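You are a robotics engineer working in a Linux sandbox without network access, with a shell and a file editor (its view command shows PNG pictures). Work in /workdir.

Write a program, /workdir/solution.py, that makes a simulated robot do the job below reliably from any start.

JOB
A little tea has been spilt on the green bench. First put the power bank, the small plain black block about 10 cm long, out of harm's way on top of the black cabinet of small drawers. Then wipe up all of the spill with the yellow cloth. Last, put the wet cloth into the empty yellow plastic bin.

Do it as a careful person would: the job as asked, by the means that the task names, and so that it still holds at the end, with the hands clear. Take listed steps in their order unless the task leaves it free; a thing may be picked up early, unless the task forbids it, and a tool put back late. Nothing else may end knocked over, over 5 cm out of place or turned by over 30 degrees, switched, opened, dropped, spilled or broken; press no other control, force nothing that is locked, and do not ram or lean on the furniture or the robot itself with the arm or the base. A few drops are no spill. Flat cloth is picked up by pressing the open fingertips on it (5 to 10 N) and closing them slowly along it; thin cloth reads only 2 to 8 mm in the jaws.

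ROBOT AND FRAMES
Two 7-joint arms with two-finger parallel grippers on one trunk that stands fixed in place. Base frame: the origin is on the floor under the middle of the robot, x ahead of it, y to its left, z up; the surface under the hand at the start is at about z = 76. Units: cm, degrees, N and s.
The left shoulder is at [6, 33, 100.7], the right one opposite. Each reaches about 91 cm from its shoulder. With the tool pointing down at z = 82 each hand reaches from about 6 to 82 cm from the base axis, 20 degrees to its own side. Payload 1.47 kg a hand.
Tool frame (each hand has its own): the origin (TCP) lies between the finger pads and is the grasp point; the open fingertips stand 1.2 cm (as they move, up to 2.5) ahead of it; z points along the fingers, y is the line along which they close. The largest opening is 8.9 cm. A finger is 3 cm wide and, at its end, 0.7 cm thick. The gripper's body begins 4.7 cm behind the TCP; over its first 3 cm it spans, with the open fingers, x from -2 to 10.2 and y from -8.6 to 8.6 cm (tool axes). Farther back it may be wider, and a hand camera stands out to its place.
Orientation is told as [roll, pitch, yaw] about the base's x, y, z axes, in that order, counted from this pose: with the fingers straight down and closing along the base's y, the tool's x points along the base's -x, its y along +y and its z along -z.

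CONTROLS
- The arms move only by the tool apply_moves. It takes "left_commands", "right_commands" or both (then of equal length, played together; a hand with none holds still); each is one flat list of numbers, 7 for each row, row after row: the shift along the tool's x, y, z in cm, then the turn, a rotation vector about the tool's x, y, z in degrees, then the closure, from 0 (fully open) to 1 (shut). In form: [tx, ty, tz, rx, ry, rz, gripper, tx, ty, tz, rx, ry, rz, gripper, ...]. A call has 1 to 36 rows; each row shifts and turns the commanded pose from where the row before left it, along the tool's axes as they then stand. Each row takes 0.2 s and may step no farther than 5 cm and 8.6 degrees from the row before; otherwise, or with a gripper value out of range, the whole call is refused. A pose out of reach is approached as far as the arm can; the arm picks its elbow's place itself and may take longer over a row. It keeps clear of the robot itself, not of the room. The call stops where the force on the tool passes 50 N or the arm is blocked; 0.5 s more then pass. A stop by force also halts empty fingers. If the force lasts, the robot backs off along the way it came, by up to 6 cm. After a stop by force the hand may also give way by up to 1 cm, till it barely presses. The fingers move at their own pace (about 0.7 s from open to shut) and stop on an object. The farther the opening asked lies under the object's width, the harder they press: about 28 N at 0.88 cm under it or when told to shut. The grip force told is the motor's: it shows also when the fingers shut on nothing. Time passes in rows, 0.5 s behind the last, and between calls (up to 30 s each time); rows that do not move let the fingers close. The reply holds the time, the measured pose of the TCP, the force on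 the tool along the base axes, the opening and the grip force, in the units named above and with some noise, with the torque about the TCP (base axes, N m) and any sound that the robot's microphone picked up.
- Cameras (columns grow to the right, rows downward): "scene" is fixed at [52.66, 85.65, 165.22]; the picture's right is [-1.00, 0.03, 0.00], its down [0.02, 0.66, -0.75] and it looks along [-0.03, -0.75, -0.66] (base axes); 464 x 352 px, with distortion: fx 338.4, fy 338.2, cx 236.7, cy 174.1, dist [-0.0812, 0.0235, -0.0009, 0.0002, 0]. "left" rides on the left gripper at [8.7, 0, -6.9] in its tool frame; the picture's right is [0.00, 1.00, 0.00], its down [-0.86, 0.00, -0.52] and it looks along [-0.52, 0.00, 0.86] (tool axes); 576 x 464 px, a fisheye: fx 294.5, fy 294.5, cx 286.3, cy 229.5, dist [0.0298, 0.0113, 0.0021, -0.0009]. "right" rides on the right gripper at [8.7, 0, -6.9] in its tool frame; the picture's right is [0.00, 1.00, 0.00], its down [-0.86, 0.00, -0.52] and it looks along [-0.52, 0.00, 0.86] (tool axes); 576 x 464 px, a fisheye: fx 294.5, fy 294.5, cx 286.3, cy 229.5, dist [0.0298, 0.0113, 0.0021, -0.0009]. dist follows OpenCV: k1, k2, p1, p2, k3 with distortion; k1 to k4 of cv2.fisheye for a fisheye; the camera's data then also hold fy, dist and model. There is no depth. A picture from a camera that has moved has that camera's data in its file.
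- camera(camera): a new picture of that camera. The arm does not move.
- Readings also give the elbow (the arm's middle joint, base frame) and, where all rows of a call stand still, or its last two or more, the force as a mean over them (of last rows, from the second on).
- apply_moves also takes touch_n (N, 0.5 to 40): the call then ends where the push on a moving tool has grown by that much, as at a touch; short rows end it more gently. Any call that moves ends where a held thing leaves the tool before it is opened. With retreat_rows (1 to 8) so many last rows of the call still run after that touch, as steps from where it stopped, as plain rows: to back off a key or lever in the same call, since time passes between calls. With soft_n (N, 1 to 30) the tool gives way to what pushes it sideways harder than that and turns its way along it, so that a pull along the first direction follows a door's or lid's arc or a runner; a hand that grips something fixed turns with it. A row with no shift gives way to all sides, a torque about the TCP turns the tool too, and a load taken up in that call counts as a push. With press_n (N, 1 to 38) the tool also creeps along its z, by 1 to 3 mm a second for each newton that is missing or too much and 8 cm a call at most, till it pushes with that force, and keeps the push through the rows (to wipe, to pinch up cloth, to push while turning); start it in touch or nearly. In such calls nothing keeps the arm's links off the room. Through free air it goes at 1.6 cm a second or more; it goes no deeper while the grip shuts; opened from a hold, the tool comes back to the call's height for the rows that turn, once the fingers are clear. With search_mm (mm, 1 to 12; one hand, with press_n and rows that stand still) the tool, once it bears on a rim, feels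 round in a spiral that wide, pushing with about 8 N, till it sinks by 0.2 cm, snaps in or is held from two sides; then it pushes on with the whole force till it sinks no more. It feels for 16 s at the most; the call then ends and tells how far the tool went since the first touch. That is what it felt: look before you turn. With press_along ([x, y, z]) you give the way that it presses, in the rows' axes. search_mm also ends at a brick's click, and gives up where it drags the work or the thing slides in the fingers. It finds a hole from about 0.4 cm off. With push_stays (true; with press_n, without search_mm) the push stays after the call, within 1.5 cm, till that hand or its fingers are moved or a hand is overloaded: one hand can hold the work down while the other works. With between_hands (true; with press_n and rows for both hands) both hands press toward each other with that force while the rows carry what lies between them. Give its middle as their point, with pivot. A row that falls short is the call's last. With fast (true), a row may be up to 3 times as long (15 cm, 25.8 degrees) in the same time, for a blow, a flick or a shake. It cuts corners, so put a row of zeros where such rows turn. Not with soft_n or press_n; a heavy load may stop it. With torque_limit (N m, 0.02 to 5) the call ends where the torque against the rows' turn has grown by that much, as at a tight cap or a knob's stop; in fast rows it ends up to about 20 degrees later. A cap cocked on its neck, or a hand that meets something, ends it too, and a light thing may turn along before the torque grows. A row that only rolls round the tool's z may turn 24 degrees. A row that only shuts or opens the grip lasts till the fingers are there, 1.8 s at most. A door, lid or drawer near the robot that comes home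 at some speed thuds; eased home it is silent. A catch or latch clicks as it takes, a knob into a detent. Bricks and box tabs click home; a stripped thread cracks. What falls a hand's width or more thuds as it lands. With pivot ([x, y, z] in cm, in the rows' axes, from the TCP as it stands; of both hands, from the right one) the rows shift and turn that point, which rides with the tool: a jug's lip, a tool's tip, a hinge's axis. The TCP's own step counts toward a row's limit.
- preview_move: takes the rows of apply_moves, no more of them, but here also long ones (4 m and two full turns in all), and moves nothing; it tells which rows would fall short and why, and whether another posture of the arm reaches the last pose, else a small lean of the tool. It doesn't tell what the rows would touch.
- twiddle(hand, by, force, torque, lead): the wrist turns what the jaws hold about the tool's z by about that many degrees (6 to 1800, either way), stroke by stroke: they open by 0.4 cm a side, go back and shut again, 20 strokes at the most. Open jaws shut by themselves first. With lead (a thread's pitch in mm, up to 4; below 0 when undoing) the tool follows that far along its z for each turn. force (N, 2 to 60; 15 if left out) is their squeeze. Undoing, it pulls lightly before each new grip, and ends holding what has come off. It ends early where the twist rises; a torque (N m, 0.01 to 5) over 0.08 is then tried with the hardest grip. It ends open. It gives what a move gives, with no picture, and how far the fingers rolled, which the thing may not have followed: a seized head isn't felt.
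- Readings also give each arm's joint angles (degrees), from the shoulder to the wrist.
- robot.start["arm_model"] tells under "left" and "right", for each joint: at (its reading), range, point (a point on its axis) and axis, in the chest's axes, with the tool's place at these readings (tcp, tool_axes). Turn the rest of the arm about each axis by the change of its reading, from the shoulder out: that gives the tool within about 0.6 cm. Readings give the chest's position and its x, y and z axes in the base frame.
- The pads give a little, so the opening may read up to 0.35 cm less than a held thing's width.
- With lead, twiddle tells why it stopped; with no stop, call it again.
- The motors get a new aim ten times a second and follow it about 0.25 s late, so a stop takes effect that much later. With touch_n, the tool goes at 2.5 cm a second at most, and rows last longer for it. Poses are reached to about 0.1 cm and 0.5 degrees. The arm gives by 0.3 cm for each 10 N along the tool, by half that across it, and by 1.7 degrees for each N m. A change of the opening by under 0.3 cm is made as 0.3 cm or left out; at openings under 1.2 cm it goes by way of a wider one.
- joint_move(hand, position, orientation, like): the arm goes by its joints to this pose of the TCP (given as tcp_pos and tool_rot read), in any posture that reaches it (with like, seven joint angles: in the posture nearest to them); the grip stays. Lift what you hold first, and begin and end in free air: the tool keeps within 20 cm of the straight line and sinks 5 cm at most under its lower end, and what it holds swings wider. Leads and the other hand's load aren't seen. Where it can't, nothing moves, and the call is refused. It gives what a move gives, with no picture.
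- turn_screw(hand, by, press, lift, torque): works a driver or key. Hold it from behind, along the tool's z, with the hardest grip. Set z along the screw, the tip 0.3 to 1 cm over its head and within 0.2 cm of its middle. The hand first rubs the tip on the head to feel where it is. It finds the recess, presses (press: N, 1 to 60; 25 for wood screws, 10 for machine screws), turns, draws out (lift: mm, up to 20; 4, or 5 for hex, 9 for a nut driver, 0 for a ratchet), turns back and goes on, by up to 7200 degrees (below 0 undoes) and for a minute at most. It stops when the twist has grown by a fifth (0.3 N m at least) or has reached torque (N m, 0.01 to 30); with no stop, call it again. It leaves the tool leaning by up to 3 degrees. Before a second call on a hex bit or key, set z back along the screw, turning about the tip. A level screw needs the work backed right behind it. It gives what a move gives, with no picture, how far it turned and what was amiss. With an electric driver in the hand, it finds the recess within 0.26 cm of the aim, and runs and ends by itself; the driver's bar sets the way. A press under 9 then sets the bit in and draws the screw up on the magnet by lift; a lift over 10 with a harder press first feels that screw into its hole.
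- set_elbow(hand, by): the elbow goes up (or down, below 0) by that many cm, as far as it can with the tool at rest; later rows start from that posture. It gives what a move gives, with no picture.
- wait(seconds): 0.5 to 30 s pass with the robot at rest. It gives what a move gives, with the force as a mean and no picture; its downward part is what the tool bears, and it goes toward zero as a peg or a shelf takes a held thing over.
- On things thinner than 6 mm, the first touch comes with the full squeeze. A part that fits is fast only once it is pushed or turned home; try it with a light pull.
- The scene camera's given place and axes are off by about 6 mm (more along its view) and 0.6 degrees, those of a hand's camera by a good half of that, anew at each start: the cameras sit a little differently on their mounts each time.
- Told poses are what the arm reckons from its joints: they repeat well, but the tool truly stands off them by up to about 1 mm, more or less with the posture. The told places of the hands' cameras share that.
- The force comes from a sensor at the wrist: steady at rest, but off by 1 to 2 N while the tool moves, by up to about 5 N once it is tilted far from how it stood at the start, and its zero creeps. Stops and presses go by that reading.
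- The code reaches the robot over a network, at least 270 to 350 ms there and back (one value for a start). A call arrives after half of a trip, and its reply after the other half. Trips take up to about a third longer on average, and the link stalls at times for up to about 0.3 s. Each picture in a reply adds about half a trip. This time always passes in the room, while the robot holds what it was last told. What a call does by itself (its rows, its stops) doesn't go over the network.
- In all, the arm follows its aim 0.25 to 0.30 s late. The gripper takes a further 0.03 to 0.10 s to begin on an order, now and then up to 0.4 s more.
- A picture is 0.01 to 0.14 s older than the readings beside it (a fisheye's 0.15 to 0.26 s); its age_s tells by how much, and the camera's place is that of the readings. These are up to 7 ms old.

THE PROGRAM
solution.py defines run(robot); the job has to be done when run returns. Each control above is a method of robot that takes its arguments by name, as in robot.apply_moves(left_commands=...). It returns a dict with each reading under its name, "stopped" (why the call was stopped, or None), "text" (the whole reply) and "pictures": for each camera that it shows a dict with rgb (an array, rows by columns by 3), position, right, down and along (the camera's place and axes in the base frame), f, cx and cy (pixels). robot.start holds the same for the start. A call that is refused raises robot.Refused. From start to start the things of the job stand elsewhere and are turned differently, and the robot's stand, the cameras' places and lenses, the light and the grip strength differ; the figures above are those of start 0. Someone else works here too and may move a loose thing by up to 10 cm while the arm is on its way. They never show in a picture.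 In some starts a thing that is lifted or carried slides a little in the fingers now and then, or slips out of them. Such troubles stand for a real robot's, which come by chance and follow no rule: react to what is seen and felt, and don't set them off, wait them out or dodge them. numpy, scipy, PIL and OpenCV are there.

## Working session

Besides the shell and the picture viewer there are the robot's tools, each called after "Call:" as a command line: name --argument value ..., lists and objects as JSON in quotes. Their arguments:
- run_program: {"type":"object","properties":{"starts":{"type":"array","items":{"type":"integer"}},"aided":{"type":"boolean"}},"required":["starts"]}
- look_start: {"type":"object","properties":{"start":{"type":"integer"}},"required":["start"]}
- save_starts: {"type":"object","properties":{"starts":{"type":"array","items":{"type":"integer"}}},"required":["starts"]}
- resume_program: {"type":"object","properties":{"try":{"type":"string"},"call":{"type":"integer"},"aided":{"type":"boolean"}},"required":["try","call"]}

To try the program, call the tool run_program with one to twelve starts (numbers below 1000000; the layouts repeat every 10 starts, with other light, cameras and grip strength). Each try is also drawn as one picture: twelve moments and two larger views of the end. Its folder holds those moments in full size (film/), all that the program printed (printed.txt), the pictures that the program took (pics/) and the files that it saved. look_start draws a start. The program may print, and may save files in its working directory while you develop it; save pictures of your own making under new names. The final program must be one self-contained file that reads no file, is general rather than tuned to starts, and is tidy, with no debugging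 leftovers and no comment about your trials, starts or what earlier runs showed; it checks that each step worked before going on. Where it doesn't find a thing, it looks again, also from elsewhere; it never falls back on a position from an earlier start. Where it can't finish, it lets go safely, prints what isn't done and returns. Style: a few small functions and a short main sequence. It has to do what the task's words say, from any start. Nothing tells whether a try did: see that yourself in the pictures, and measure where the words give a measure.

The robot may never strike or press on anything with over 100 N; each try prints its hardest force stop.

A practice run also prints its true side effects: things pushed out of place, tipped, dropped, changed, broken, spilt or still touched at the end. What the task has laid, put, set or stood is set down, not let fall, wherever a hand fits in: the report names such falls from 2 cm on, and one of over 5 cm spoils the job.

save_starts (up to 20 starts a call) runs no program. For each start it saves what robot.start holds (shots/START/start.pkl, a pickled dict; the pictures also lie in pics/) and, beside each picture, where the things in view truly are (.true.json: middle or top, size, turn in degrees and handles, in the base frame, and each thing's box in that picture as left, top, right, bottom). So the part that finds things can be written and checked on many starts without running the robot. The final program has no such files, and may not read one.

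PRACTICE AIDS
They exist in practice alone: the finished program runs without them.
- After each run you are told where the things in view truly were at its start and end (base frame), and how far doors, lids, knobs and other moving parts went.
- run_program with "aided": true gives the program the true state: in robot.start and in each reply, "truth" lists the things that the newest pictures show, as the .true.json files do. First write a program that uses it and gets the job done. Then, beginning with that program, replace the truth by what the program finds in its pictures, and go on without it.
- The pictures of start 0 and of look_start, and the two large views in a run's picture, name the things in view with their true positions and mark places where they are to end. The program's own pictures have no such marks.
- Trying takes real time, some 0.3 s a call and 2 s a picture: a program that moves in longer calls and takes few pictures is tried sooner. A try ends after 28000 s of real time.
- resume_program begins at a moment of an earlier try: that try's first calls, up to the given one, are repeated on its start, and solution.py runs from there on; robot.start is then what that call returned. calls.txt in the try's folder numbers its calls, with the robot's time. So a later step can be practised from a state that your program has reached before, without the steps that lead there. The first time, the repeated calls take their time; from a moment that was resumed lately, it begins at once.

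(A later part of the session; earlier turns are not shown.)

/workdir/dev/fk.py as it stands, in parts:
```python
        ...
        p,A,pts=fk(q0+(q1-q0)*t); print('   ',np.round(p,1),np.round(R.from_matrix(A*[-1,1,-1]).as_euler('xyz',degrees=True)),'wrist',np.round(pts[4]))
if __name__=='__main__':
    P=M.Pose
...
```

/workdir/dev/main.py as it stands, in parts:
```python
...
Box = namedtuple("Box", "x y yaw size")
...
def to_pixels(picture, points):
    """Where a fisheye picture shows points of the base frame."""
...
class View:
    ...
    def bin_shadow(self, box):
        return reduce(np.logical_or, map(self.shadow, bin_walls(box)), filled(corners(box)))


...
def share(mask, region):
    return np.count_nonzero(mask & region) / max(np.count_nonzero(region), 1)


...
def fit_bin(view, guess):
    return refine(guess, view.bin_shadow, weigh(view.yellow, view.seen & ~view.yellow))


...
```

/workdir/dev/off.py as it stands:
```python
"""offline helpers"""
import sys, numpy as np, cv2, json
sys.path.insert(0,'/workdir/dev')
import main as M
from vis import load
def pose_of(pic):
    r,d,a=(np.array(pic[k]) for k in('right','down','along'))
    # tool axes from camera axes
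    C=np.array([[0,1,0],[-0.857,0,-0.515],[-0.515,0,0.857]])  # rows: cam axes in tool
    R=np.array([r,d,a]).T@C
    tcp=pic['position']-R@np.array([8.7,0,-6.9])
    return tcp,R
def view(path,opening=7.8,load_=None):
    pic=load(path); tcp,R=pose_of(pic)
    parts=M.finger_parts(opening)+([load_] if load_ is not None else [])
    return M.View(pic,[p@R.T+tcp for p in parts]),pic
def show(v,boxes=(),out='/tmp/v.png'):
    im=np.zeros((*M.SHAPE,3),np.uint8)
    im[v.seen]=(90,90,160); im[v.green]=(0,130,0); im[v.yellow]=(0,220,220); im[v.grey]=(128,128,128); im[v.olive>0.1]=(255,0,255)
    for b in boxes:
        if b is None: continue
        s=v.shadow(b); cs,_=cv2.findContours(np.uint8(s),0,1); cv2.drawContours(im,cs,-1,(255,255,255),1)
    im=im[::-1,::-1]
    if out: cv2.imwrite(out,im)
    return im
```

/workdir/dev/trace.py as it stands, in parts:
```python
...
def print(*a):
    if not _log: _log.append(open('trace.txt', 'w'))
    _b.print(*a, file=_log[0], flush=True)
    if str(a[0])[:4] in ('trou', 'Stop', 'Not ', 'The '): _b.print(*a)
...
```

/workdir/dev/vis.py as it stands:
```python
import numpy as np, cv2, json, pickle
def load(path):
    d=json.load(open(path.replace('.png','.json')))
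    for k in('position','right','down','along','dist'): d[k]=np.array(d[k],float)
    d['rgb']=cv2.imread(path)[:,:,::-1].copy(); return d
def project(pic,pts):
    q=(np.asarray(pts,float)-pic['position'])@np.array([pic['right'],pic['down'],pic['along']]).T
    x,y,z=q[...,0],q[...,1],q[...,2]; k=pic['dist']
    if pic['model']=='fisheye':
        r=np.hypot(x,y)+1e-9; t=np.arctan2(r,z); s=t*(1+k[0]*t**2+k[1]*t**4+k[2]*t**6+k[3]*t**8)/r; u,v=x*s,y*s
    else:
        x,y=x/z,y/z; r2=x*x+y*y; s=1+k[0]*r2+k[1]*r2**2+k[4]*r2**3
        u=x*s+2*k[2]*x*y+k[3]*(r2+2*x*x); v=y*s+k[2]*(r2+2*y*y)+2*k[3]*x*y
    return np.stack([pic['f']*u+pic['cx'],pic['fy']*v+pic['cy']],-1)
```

View /tmp/m.png

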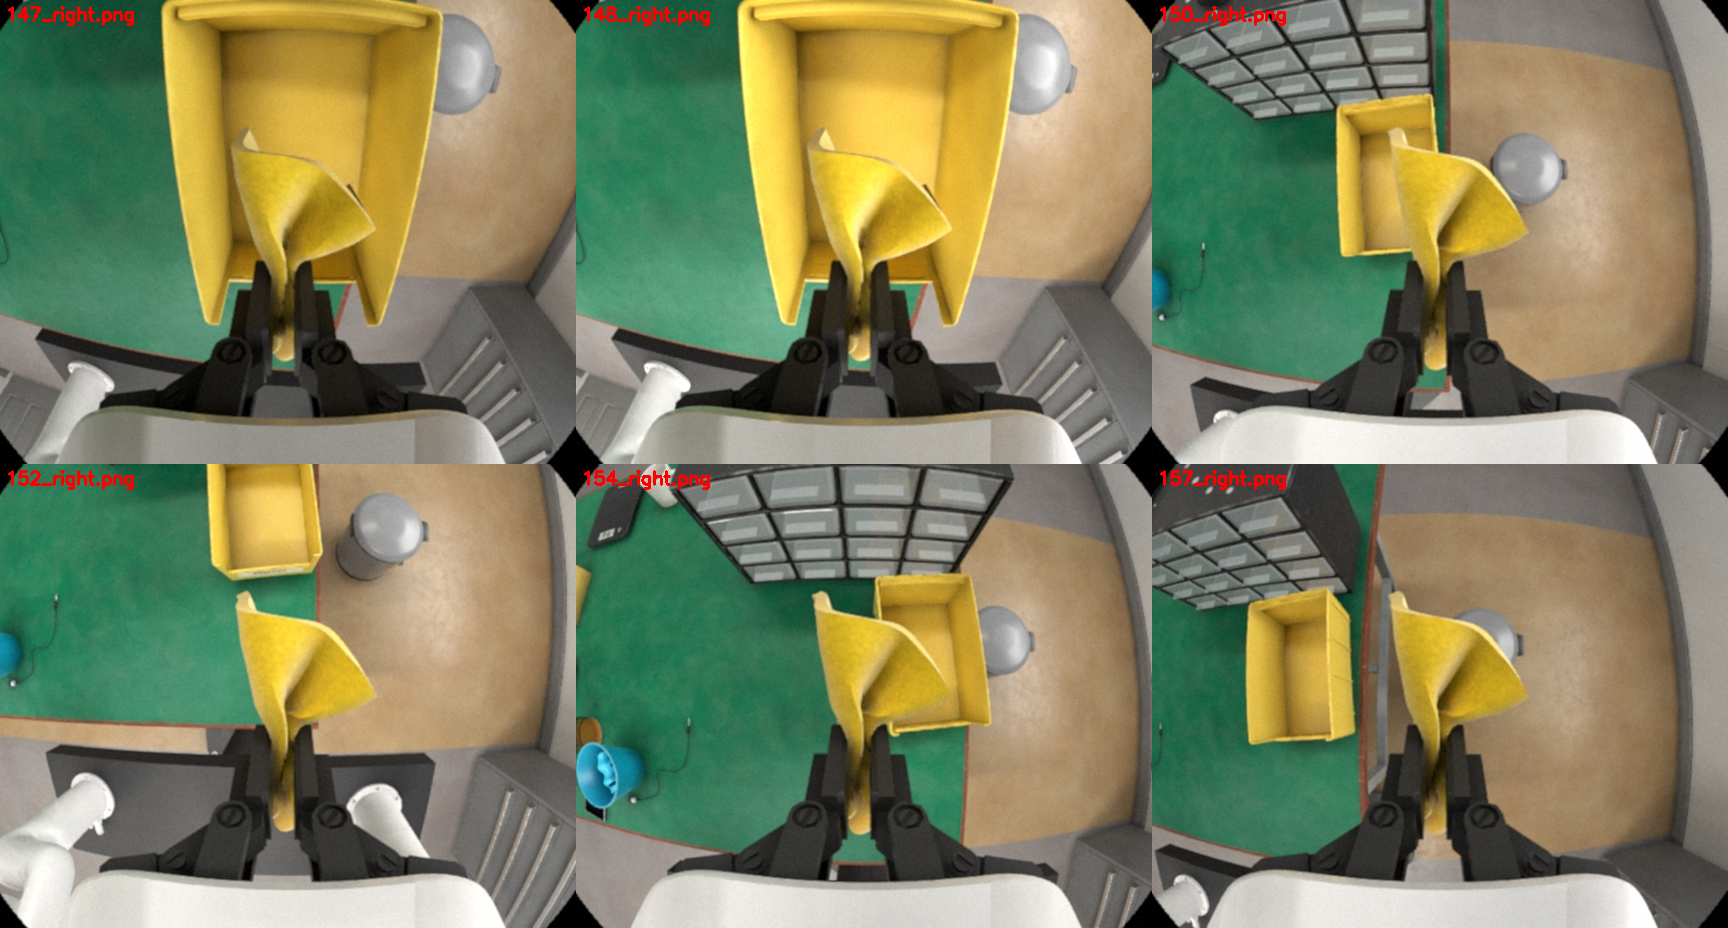

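```bash
cd /workdir/dev && python3 -c "
from off import *
ims=[]
b=M.Box(64.1,-10.3,-175,M.BIN_SIZE)
for n in ('012_start5/pics/147','012_start5/pics/157','011_start0/pics/149'):
    v,p=view('../runs/%s_right.png'%n,0.87,M.HELD_CLOTH)
    if 'start0' in n: b=M.Box(60.7,-2.5,-52,M.BIN_SIZE)
    s,f=M.fit_bin(v,b); print(np.round(f[:3],1),M.share(v.seen,v.bin_shadow(b)))
    im=show(v,[],None)[::-1,::-1].copy()
    for bb,c in((b,(255,255,255)),(f,(255,0,0))): cv2.drawContours(im,cv2.findContours(np.uint8(v.bin_shadow(bb)),0,1)[0],-1,c,1)
    ims.append(im[::-1,::-1])
cv2.imwrite('/tmp/v.png',np.hstack(ims))
"
```

```text
[  63.9  -10.  -176. ] 0.3620994940978078
[  64.   -10.9 -175.6] 0.6407483508164811
[ 60.5  -2.  -50.7] 0.3566873671487517
```

View /tmp/v.png

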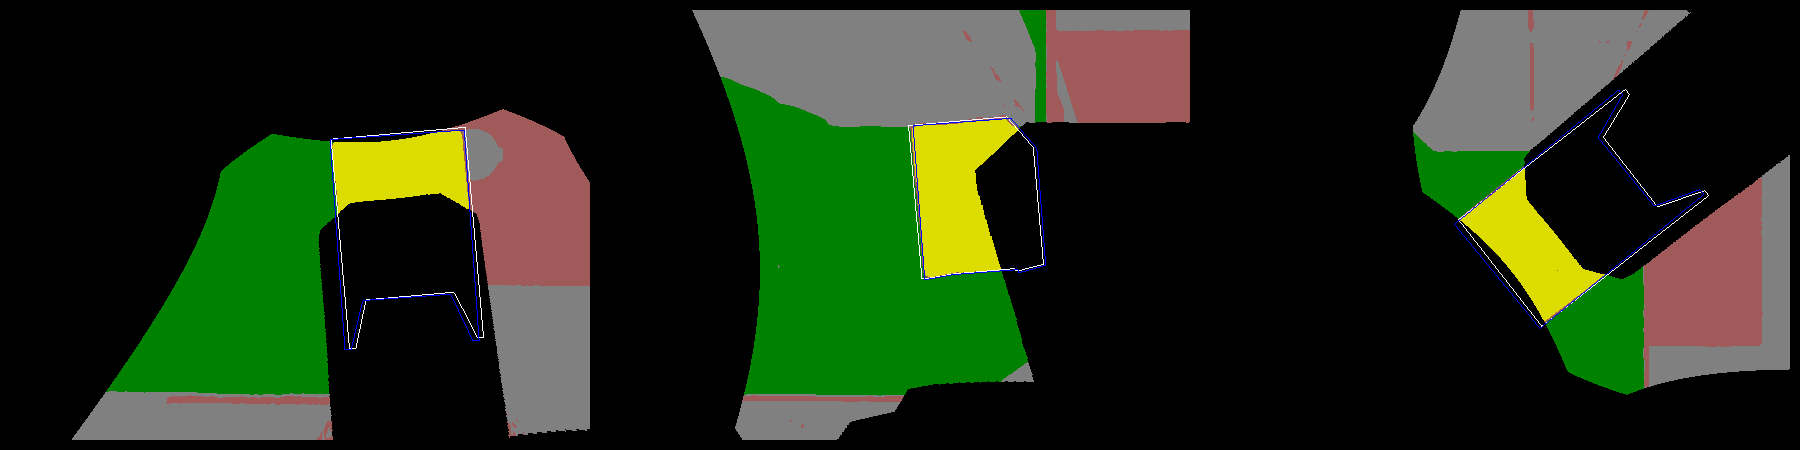

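```bash
cd /workdir/dev && cat > t6.py <<'EOF'
from off import *
import glob
def edges(pic,level):
    px=M.to_pixels(pic,np.dstack([M.GRID,np.full(M.SHAPE,level)]))
    g=cv2.GaussianBlur(np.log(np.float32(pic['rgb']).mean(2)+15),(0,0),1.3)
    e=np.hypot(*np.gradient(g))
    e=cv2.dilate(e,np.ones((3,3),np.uint8))
    return cv2.remap(e,px,None,cv2.INTER_LINEAR)
def pick(run,cond):
    return [f for f in sorted(glob.glob(f'../runs/{run}/pics/*_left.png')+glob.glob(f'../runs/{run}/pics/*_right.png')) if cond(*pose_of(load(f)),f)]
if __name__=='__main__':
  ims=[];ims2=[]
  for run in ('010_start0','011_start0','012_start5','012_start7'):
    f=pick(run,lambda t,R,f:t[0]>75 and t[2]>112)[-1]; p=load(f); t,_=pose_of(p)
    e=edges(p,108.2); c=np.int32((t[:2]+[3,0]-M.ORIGIN)/M.CELL)
    ims.append(cv2.resize(np.uint8(np.clip(e*3000,0,255))[c[0]-75:c[0]+75,c[1]-75:c[1]+75][::-1,::-1],None,fx=3,fy=3,interpolation=0))
  for run,k in (('011_start0',-1),('012_start7',-1),('012_start5',-1),('011_start0',0)):
    f=pick(run,lambda t,R,f:t[0]>55 and 96<t[2]<98 and 'right' in f)[k]; p=load(f); t,_=pose_of(p)
    e=edges(p,76); c=np.int32((t[:2]-M.ORIGIN)/M.CELL)
    ims2.append(cv2.resize(np.uint8(np.clip(e*3000,0,255))[c[0]-75:c[0]+75,c[1]-75:c[1]+75][::-1,::-1],None,fx=3,fy=3,interpolation=0))
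  cv2.imwrite('/tmp/v.png',np.vstack([np.hstack(ims),np.hstack(ims2)]))
EOF
python3 t6.py
```

```text
(no output)
```

View /tmp/v.png

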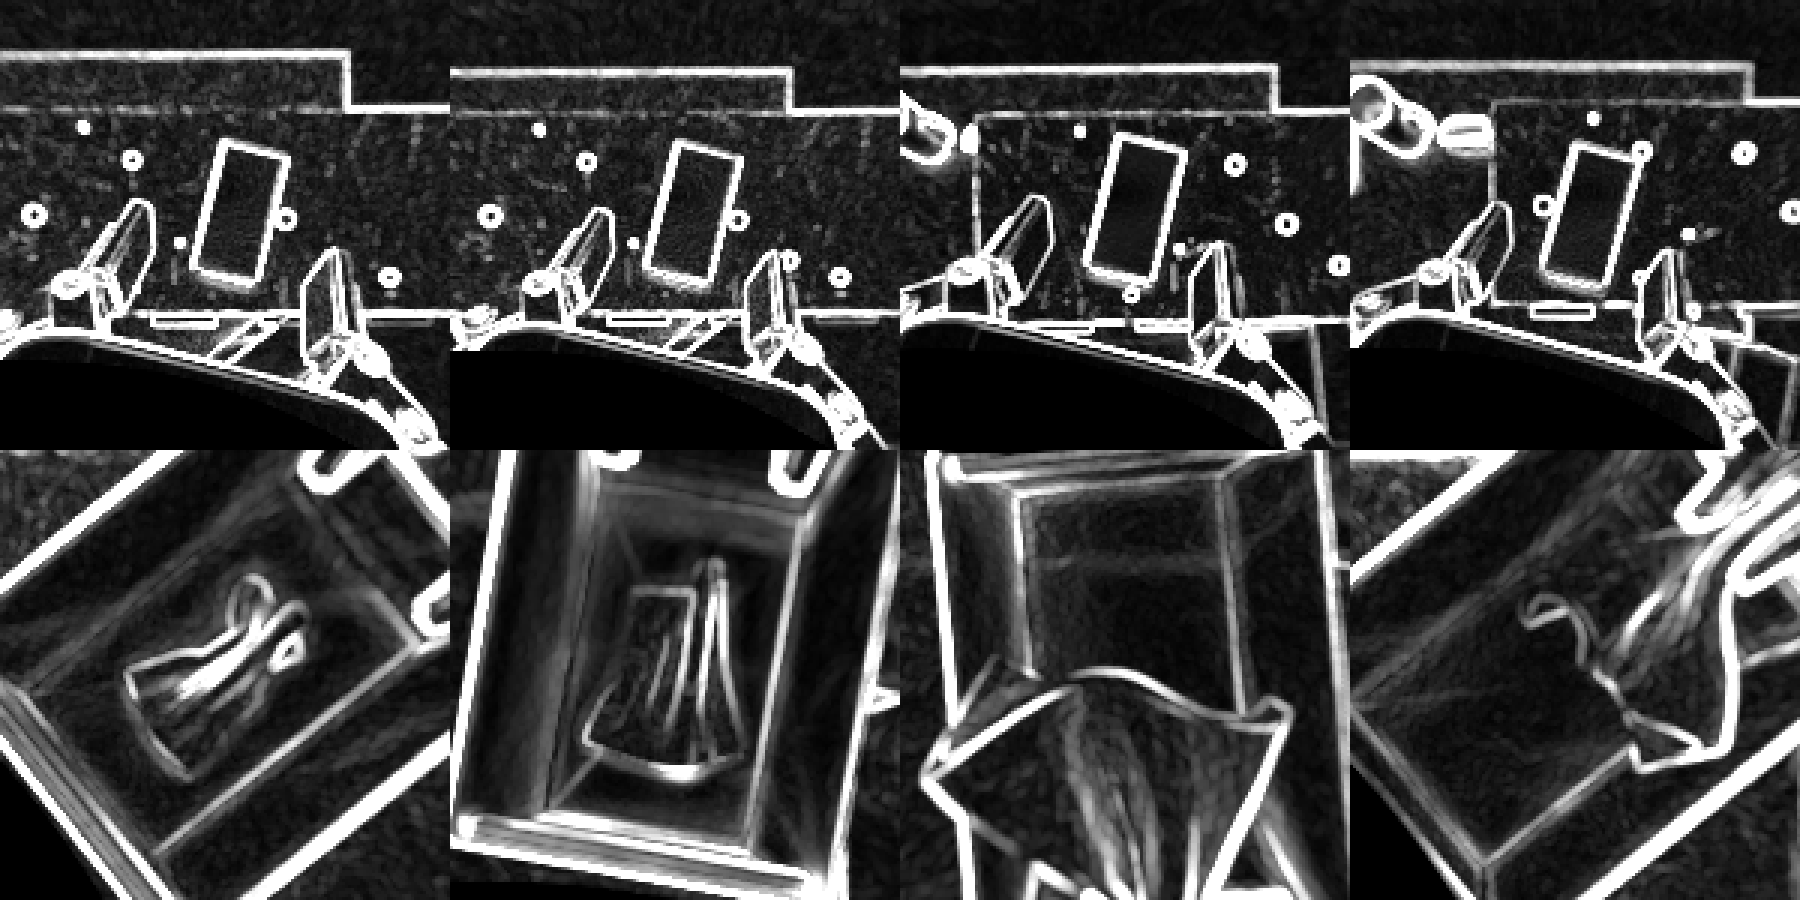

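```bash
cd /workdir && wc -l dev/main.py && sed -n 1,460p dev/main.py
```

```text
862 dev/main.py
"""Put the power bank on the drawer cabinet, wipe up the tea, and lay the cloth in the yellow bin.

Units are cm, degrees and N, in the robot's base frame. All seeing is done with the hand cameras:
each picture is laid out as a map of the bench plane, and boxes of known size are fitted to its colours.
The cabinet's top is in reach only for a hand that leans far forward, so the power bank is first laid
lengthwise on a free patch of bench, where it needs that, and then taken with the leaning hand.
"""
from collections import namedtuple
from functools import lru_cache, reduce
from itertools import product

import cv2
import numpy as np
from scipy.spatial.transform import Rotation

BENCH = 76.0
BANK_SIZE = (9.5, 5.0, 2.2)
BIN_SIZE = (23.5, 15.0, 12.5)
BIN_LIP = 6.5
CABINET_SIZE = (38.8, 14.8, 30.0)
CABINET_TOP = BENCH + CABINET_SIZE[2]
HANDLE_DEPTH = 1.5
CLUTTER_TOP = BENCH + 19.0

WIDE_OPEN = 8.9
BANK_OPENING = 7.8
ARM_LENGTH = 64.2

CELL = 0.2
ORIGIN = np.array([16.0, -50.0])
SHAPE = (450, 600)
GRID = np.moveaxis(np.indices(SHAPE), 0, -1) * CELL + ORIGIN

Box = namedtuple("Box", "x y yaw size")
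Pose = namedtuple("Pose", "x y z yaw pitch")
Plan = namedtuple("Plan", "score pose")


class Trouble(Exception):
    """A step did not go as planned."""


# ---------------------------------------------------------------- geometry

def heading(yaw):
    return np.array([np.cos(np.radians(yaw)), np.sin(np.radians(yaw))])


def wrap(angle, period=360):
    return (angle + period / 2) % period - period / 2


def apart(a, b):
    return np.hypot(a[0] - b[0], a[1] - b[1])


def raised(pose, by):
    return pose._replace(z=pose.z + by)


def tool_axes(yaw, pitch, roll=0.0):
    """The tool's axes as columns. The camera is on the side away from yaw; a positive pitch raises it."""
    return Rotation.from_euler("xyz", [roll, pitch, yaw], degrees=True).as_matrix() * [-1, 1, -1]


def to_base(pose, points):
    return points @ tool_axes(pose.yaw, pose.pitch).T + pose[:3]


def tip_reach(opening):
    """How far the fingertips stand ahead of the TCP."""
    return np.sqrt(5.5 ** 2 - (opening / 2 - 0.9) ** 2) - 3.0


def block(*spans):
    """Points at most 1.5 cm apart that fill a block, given by its spans along x, y and z."""
    return np.array(list(product(*(np.linspace(a, b, int(abs(b - a) / 1.5) + 2) for a, b in spans))))


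def finger_parts(opening):
    """The palm, the fingers and their links, as blocks in the tool frame."""
    half = opening / 2
    parts = [block((-2.5, 2.5), (-5.2, 5.2), (-9, -4.7))]
    for side in (-1, 1):
        parts.append(block((-1.6, 1.6), (side * half, side * (half + 1.4)), (-2.5, tip_reach(opening))))
        parts.append(block((-1, 1), (side * half, side * (5.2 + 0.4 * opening)), (-8, -3.4)))
    return parts


@lru_cache
def hand_points(opening):
    """The whole hand in the tool frame: fingers, housing, camera with its stalk, and the box opposite."""
    return np.vstack([*finger_parts(opening), block((-3.8, 3.8), (-5.2, 5.2), (-20, -10)),
                      block((3.8, 10.8), (-1.5, 1.5), (-12.5, -6.7)), block((-6, -3.3), (-1.6, 1.6), (-12.3, -8))])


HELD_CLOTH = block((-6, 6), (-3.6, 3.6), (0, 5.5))


def corners(box, grow=0.0):
    along, across = heading(box.yaw) * (box.size[0] / 2 + grow), heading(box.yaw + 90) * (box.size[1] / 2 + grow)
    return np.array([[*(box[:2] + a * along + b * across), BENCH + c * box.size[2]]
                     for a, b, c in product((-1, 1), (-1, 1), (0, 1))])


def in_frame_of(box, points):
    return (points[..., :2] - box[:2]) @ np.array([heading(box.yaw), heading(box.yaw + 90)]).T


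def box_distance(box, points):
    """Each point's distance from a box that stands on the bench; below 0 inside it."""
    beyond = np.column_stack([np.abs(in_frame_of(box, points)), points[:, 2] - BENCH]) - np.multiply(box.size, [.5, .5, 1])
    return np.linalg.norm(np.maximum(beyond, 0), axis=1) + np.minimum(beyond.max(1), 0)


def bin_walls(box, thickness=0.7):
    """The bin's four walls; its yaw points to the low front."""
    length, width, height = box.size
    sides = ((0, length, width, BIN_LIP), (90, width, length, height), (180, length, width, height), (270, width, length, height))
    return [Box(*(box[:2] + heading(box.yaw + turn) * (depth - thickness) / 2), box.yaw + turn, (thickness, span, top))
            for turn, depth, span, top in sides]


# ---------------------------------------------------------------- maps of the bench plane

def distance_to(mask):
    return cv2.distanceTransform(np.uint8(~mask), cv2.DIST_L2, 5) * CELL


def value_at(chart, points):
    cells = np.clip(np.int32((points[..., :2] - ORIGIN) / CELL + 0.5), 0, np.subtract(SHAPE, 1))
    return chart[cells[..., 0], cells[..., 1]]


def without_lines(mask, width):
    size = int(width / CELL) | 1
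    return cv2.morphologyEx(np.uint8(mask), cv2.MORPH_OPEN, np.ones((size, size), np.uint8)).view(bool)


def blobs(mask, least_area):
    """The connected patches of a map that cover at least that many square cm, the largest first."""
    _, labels, stats, _ = cv2.connectedComponentsWithStats(np.uint8(mask))
    areas = stats[:, cv2.CC_STAT_AREA] * CELL ** 2
    return [labels == i for i in np.argsort(-areas) if i and areas[i] >= least_area]


def outline(mask):
    """The smallest flat box round a patch, with its longer side first."""
    (x, y), (length, width), yaw = cv2.minAreaRect(np.float32(GRID[mask]))
    return Box(x, y, yaw, (length, width, 0)) if length >= width else Box(x, y, yaw + 90, (width, length, 0))


def filled(points):
    """The map of the convex hull of points on the bench."""
    hull = cv2.convexHull(np.int32((points[:, :2] - ORIGIN)[:, ::-1] / CELL * 16))
    return cv2.fillConvexPoly(np.zeros(SHAPE, np.uint8), hull, 1, shift=4).view(bool)


# ---------------------------------------------------------------- seeing

def to_pixels(picture, points):
    """Where a fisheye picture shows points of the base frame."""
    axes = np.array([picture["right"], picture["down"], picture["along"]])
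    x, y, z = np.moveaxis((points - picture["position"]) @ axes.T, -1, 0)
    radius = np.hypot(x, y) + 1e-9
    angle = np.arctan2(radius, z)
    scale = angle * np.polyval([*picture["dist"][::-1], 1], angle ** 2) / radius
    return np.float32(np.stack([picture["f"] * x * scale + picture["cx"], picture["fy"] * y * scale + picture["cy"]], -1))


class View:
    """A hand camera's picture, laid out on the bench plane and sorted by colour."""

    def __init__(self, picture, own_parts):
        self.eye = np.array(picture["position"], float)
        pixels = to_pixels(picture, np.dstack([GRID, np.full(SHAPE, BENCH)]))
        blind = np.zeros(picture["rgb"].shape[:2], np.uint8)
        for part in own_parts:
            cv2.fillConvexPoly(blind, cv2.convexHull(np.int32(to_pixels(picture, part))), 1)
        clear = 1 - cv2.dilate(blind, np.ones((19, 19), np.uint8))
        self.seen = np.pad(cv2.remap(clear, pixels, None, cv2.INTER_NEAREST)[10:-10, 10:-10] > 0, 10)
        self.seen &= np.linalg.norm(pixels - [picture["cx"], picture["cy"]], axis=-1) < 1.1 * picture["f"]

        rgb = cv2.remap(cv2.GaussianBlur(np.float32(picture["rgb"]), (0, 0), 0.8), pixels, None, cv2.INTER_LINEAR,
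                        borderMode=cv2.BORDER_REPLICATE)
        r, g, b = np.moveaxis(rgb / (rgb[..., 1:2] + 10), -1, 0)
        self.light, self.gold = rgb[..., 1], g - b
        self.green = self.seen & (g - r > 0.27) & (g - b > 0.04)
        self.yellow = self.seen & (g - b > 0.43) & (g - r < 0.1) & (g - r > -0.45)
        self.grey = self.seen & ~self.green & (r - b < 0.17) & (r - b > -0.36) & (g - b < 0.24)

        warm = ~self.green & (r - b > 0.2)
        olive = (g - b) - 0.36 * (g - r)
        olive -= np.median(olive[self.green]) if self.green.any() else 0
        self.olive = np.where(self.green & (distance_to(warm) > 1.2), olive, 0)
        surround = cv2.morphologyEx(self.light, cv2.MORPH_CLOSE, np.ones((7, 7), np.uint8))
        self.cords = self.seen & (self.light < 0.9 * surround)
        top = sum(blobs(self.green, 100), np.zeros(SHAPE, bool))
        self.bench = filled(corners(outline(top))) if top.any() else top

    def shadow(self, box, grow=0.0):
        """The part of the bench that a box covers or hides from this camera."""
        points = corners(box, grow)
        stretch = (self.eye[2] - BENCH) / np.maximum(self.eye[2] - points[:, 2:], 1.0)
        return filled(self.eye[:2] + (points[:, :2] - self.eye[:2]) * stretch)

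    def bin_shadow(self, box):
        return reduce(np.logical_or, map(self.shadow, bin_walls(box)), filled(corners(box)))


def weigh(pro, contra):
    return cv2.GaussianBlur(np.float32(pro) - np.float32(contra), (0, 0), 0.4 / CELL)


def refine(box, shadow, weights):
    """Shift and turn the box until its shadow covers the most weight."""
    def score(trial):
        return weights[shadow(trial)].sum()

    moves = [np.multiply(m, [1, 1, 120 / box.size[0]]) for m in product((-1, 0, 1), repeat=3) if 0 < np.abs(m).sum() < 3]
    top, step = score(box), 2.0
    while step > 0.05:
        before = top
        for move in moves:
            trial = Box(*(box[:3] + move * step), box.size)
            value = score(trial)
            if value > top:
                box, top = trial, value
        if top == before:
            step /= 2
    return top, box


def fit_boxes(size, view, pro, contra):
    """A box of that size for each large patch of its colour (pro), the best fit first."""
    weights = weigh(pro, contra)
    nearer = 1 - min(size[2] / 2 / (view.eye[2] - BENCH), 0.25)
    fits = []
    for blob in blobs(pro, 0.4 * size[0] * size[1])[:6]:
        x, y = view.eye[:2] + (GRID[blob].mean(0) - view.eye[:2]) * nearer
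        fits.append(max(refine(Box(x, y, yaw, size), view.shadow, weights) for yaw in (0, 45, 90, 135)))
    return [box for _, box in sorted(fits, reverse=True)]


def share(mask, region):
    return np.count_nonzero(mask & region) / max(np.count_nonzero(region), 1)


def find_cabinet(view):
    grey = view.grey & view.bench
    for box in fit_boxes(CABINET_SIZE, view, grey, view.green):
        if share(grey, view.shadow(box) & view.bench) > 0.7 and share(view.seen, filled(corners(box))) > 0.9:
            return box
    return None


def fit_bin(view, guess):
    return refine(guess, view.bin_shadow, weigh(view.yellow, view.seen & ~view.yellow))


def find_bin(view):
    for rough in fit_boxes(BIN_SIZE, view, view.yellow, view.seen & ~view.yellow):
        _, box = max(fit_bin(view, rough._replace(yaw=rough.yaw + turn)) for turn in (0, 90, 180, 270))
        shadow = view.bin_shadow(box)
        if share(view.seen, shadow) > 0.85 and share(view.yellow, shadow & view.seen) > 0.8:
            return box
    return None


def find_bank(view, cabinet):
    """A plain, dark grey block of the right size with bare bench round it."""
    hidden = view.shadow(cabinet, grow=0.8)
    grey = without_lines(view.grey & view.bench & ~hidden, 1.0)
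    for box in fit_boxes(BANK_SIZE, view, grey, view.green):
        shadow = view.shadow(box)
        ring = view.shadow(box, grow=2.0) & ~view.shadow(box, grow=0.7)
        open_ring = ring & view.seen & ~hidden & ~view.yellow
        if share(grey, shadow) > 0.68 and share(view.green, open_ring) > 0.88 and share(view.green, ring) > 0.4:
            if 0.4 < np.median(view.light[shadow]) / np.median(view.light[ring & view.green]) < 1.3:
                return box
    return None


def find_cloth(view, bin_box):
    """The largest patch of deep yellow outside the bin, with nothing but bench round it."""
    hidden = view.shadow(bin_box, grow=1.0)
    for blob in blobs(without_lines(view.yellow & view.bench & ~hidden, 0.6), 15):
        ring = (np.abs(distance_to(blob) - 1.8) < 0.8) & view.bench & ~hidden
        box = outline(blob)
        if box.size[0] < 18 and np.median(view.gold[blob]) > 0.52 and share(view.green, ring) > 0.8:
            return box
    return None


def find_spill(view):
    """The map of the largest olive patch that lies on the open bench."""
    for blob in blobs(view.olive > 0.1, 3):
        if share(view.green, np.abs(distance_to(blob) - 2.0) < 1.0) > 0.7 and np.median(view.olive[blob]) > 0.13:
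            return blob
    return None


# ---------------------------------------------------------------- hands

class Hand:
    """One arm. Its yaw is kept unwrapped, so that a turn goes the way that the wrist allows."""

    def __init__(self, robot, name):
        self.robot, self.name = robot, name
        self.side = 1 if name == "left" else -1
        self.shoulder = np.array([6.0, 33.0 * self.side, 100.7])
        self.closure = 0.0
        self.load = np.empty((0, 3))
        self.read(robot.start)

    def read(self, reply):
        self.roll, pitch, yaw = reply[self.name + "_tool_rot"]
        self.pose = self.unwound(Pose(*reply[self.name + "_tcp_pos"], yaw, pitch))
        self.opening = reply[self.name + "_opening"]

    def bearing(self, place):
        return np.degrees(np.arctan2(place[1] - self.shoulder[1], place[0] - self.shoulder[0]))

    def unwound(self, pose):
        """The same pose, with its yaw as near as can be to the middle of the wrist's range."""
        middle = self.bearing(pose) + 168 * self.side
        return pose._replace(yaw=middle + wrap(pose.yaw - middle))

    def wrist(self, pose):
        """The two ends of the wrist link, which stands off the tool's axis toward the shoulder."""
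        axis = tool_axes(pose.yaw, pose.pitch)[:, 2]
        outward = pose[:3] - self.shoulder
        outward -= axis * (outward @ axis)
        flange = pose[:3] - 24.7 * axis
        return np.array([flange, flange - 7.6 * outward / np.linalg.norm(outward)])

    def slack(self, pose):
        """How much farther the arm could stretch at this pose."""
        return ARM_LENGTH - np.linalg.norm(self.wrist(pose)[1] - self.shoulder)

    def reaches(self, pose):
        return self.slack(pose) >= 0 and abs(pose.yaw - self.bearing(pose) - 168 * self.side) < 162

    def send(self, rows, **options):
        """Play rows of shift, turn and closure. Returns True if they were stopped."""
        for first in range(0, len(rows), 36):
            commands = [float(value) for row in rows[first:first + 36] for value in row]
            reply = self.robot.apply_moves(**{self.name + "_commands": commands}, **options)
            self.read(reply)
            if reply["stopped"]:
                return True
        return False

    def rows_along(self, goals, step):
        """Rows that lead through the goals, easing in and out on each leg."""
        poses = [np.array([*self.pose, self.roll])]
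        for goal in goals:
            start, change = poses[-1], np.array([*goal, 0]) - poses[-1]
            count = int(max(np.linalg.norm(change[:3]) / step, np.linalg.norm(change[3:]) / 5.5)) + 1
            poses += [start + change * t * t * (3 - 2 * t) for t in np.arange(1, count + 1) / count]
        rows = []
        for a, b in zip(poses, poses[1:]):
            inverse = tool_axes(*a[3:]).T
            turn = Rotation.from_matrix(inverse @ tool_axes(*b[3:])).as_rotvec(degrees=True)
            rows.append([*(inverse @ (b[:3] - a[:3])), *turn, self.closure])
        return rows

    def still(self, count):
        return [[0] * 6 + [self.closure]] * count

    def move(self, *goals, step=3.0):
        """Go through free air, and make sure that the last goal is reached."""
        self.send(self.rows_along(goals, step) + self.still(2))
        error = np.subtract(self.pose, goals[-1])
        if np.linalg.norm(error[:3]) > 1.0 or np.abs(error[3:]).max() > 3:
            raise Trouble(f"the {self.name} hand did not get to {np.round(goals[-1], 1)}")

    def feel(self, goal, force, step=0.5):
        """Go slowly toward the goal. Returns True if something was touched on the way."""
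        return self.send(self.rows_along([goal], step) + self.still(2), touch_n=force)

    def grip(self, opening, rows=4, **options):
        closures = np.linspace(1 - self.opening / WIDE_OPEN, 1 - opening / WIDE_OPEN, rows + 1)[1:].clip(0, 1)
        self.closure = closures[-1]
        return self.send([[0] * 6 + [closure] for closure in closures] + self.still(3), **options)

    def release(self, opening, rows=4):
        self.grip(opening, rows)
        self.load = np.empty((0, 3))

    def view(self, reply):
        parts = finger_parts(self.opening) + ([self.load] if len(self.load) else [])
        return View(reply["pictures"][self.name], [to_base(self.pose, part) for part in parts])

    def look(self):
        return self.view(self.robot.camera(camera=self.name))


# ---------------------------------------------------------------- the room

class Room:
    """What stands on the bench, and how the hands get round it."""

    def __init__(self, hands):
        self.hands = hands
        self.cabinet = self.bin = self.bank = self.cloth = self.spill = None
        self.clutter = self.litter = np.full(SHAPE, 100.0)

    def note(self, view):
        """Take what this view shows of the things of the job."""
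        self.cabinet = self.cabinet or find_cabinet(view)
        self.bin = find_bin(view) or self.bin
        self.bank = self.cabinet and find_bank(view, self.cabinet) or self.bank
        self.cloth = self.bin and find_cloth(view, self.bin) or self.cloth
        self.spill = find_spill(view) if self.spill is None else self.spill

    def chart(self, views):
        """Map the distance to all else on the bench: clutter stands up, litter includes cords and the bench's edge."""
        seen, green, cords, bench = (np.any([getattr(v, name) for v in views], 0) for name in ("seen", "green", "cords", "bench"))
        things = np.all([~v.seen | v.shadow(self.cabinet, 2) | v.shadow(self.bin, 2) | v.shadow(self.bank, 2) for v in views], 0)
        other = seen & bench & ~green & ~things
        flat = filled(corners(self.cloth, 2)) | (distance_to(self.spill) < 1)
        edges = np.any([v.shadow(box, 1.2) for v in views for box in (self.cabinet, self.bin, self.bank)], 0)
        self.clutter = distance_to(without_lines(other & ~flat & (distance_to(~bench) > 2), 2.6))
        self.litter = distance_to(sum(blobs(cords & ~edges & ~flat, 0.3), (other | ~seen) & ~flat | ~bench))

    def gap(self, points):
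        """The least distance from any of the points to the cabinet, the bin's walls or the clutter."""
        length, depth, height = CABINET_SIZE
        boxes = [self.cabinet._replace(size=(length, depth + 2 * HANDLE_DEPTH, height)), *bin_walls(self.bin)]
        clutter = np.maximum(value_at(self.clutter, points), points[:, 2] - CLUTTER_TOP)
        return min(clutter.min(), *(box_distance(box, points).min() for box in boxes))

    def clearance(self, hand, pose, opening=None, load=None):
        """The room that a hand, its wrist and its load have at a pose; below 0 also where it is out of reach."""
        if not hand.reaches(pose):
            return -10.0
        body = hand_points(round(hand.opening if opening is None else opening, 1))
        points = to_base(pose, np.vstack([body, hand.load if load is None else load]))
        return min(self.gap(points), self.gap(hand.wrist(pose)) - 5.5)

    def travel(self, hand, goal):
        """Go to the goal by the first way that keeps clear of everything, else by the clearest."""
        def least_room(stops):
            stops = np.array([hand.pose, *stops])
            return min(self.clearance(hand, Pose(*(a + (b - a) * t)))
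                       for a, b in zip(stops, stops[1:]) for t in np.linspace(0, 1, 13)[1:])

        start, ways = hand.pose, [[goal]]
        for height, back in product((0, 96, 106, 116), (0, 10, 20)):
            z = max(start.z, goal.z, height)
            over = [p._replace(x=max(p.x - back, min(p.x, 45)), z=z) for p in (start, goal)]
            ways += [[*over, goal], [over[0]._replace(z=start.z), *over, over[1]._replace(z=goal.z), goal]]
        enough = min(4.0, self.clearance(hand, start) - 0.3, self.clearance(hand, goal) - 0.3)
        way = next((w for w in ways if least_room(w) >= max(enough, 0.3)), None) or max(ways, key=least_room)
        if least_room(way) < 0:
            raise Trouble(f"no clear way for the {hand.name} hand to {np.round(goal, 1)}")
        hand.move(*way)

    def make_way_for(self, hand):
```

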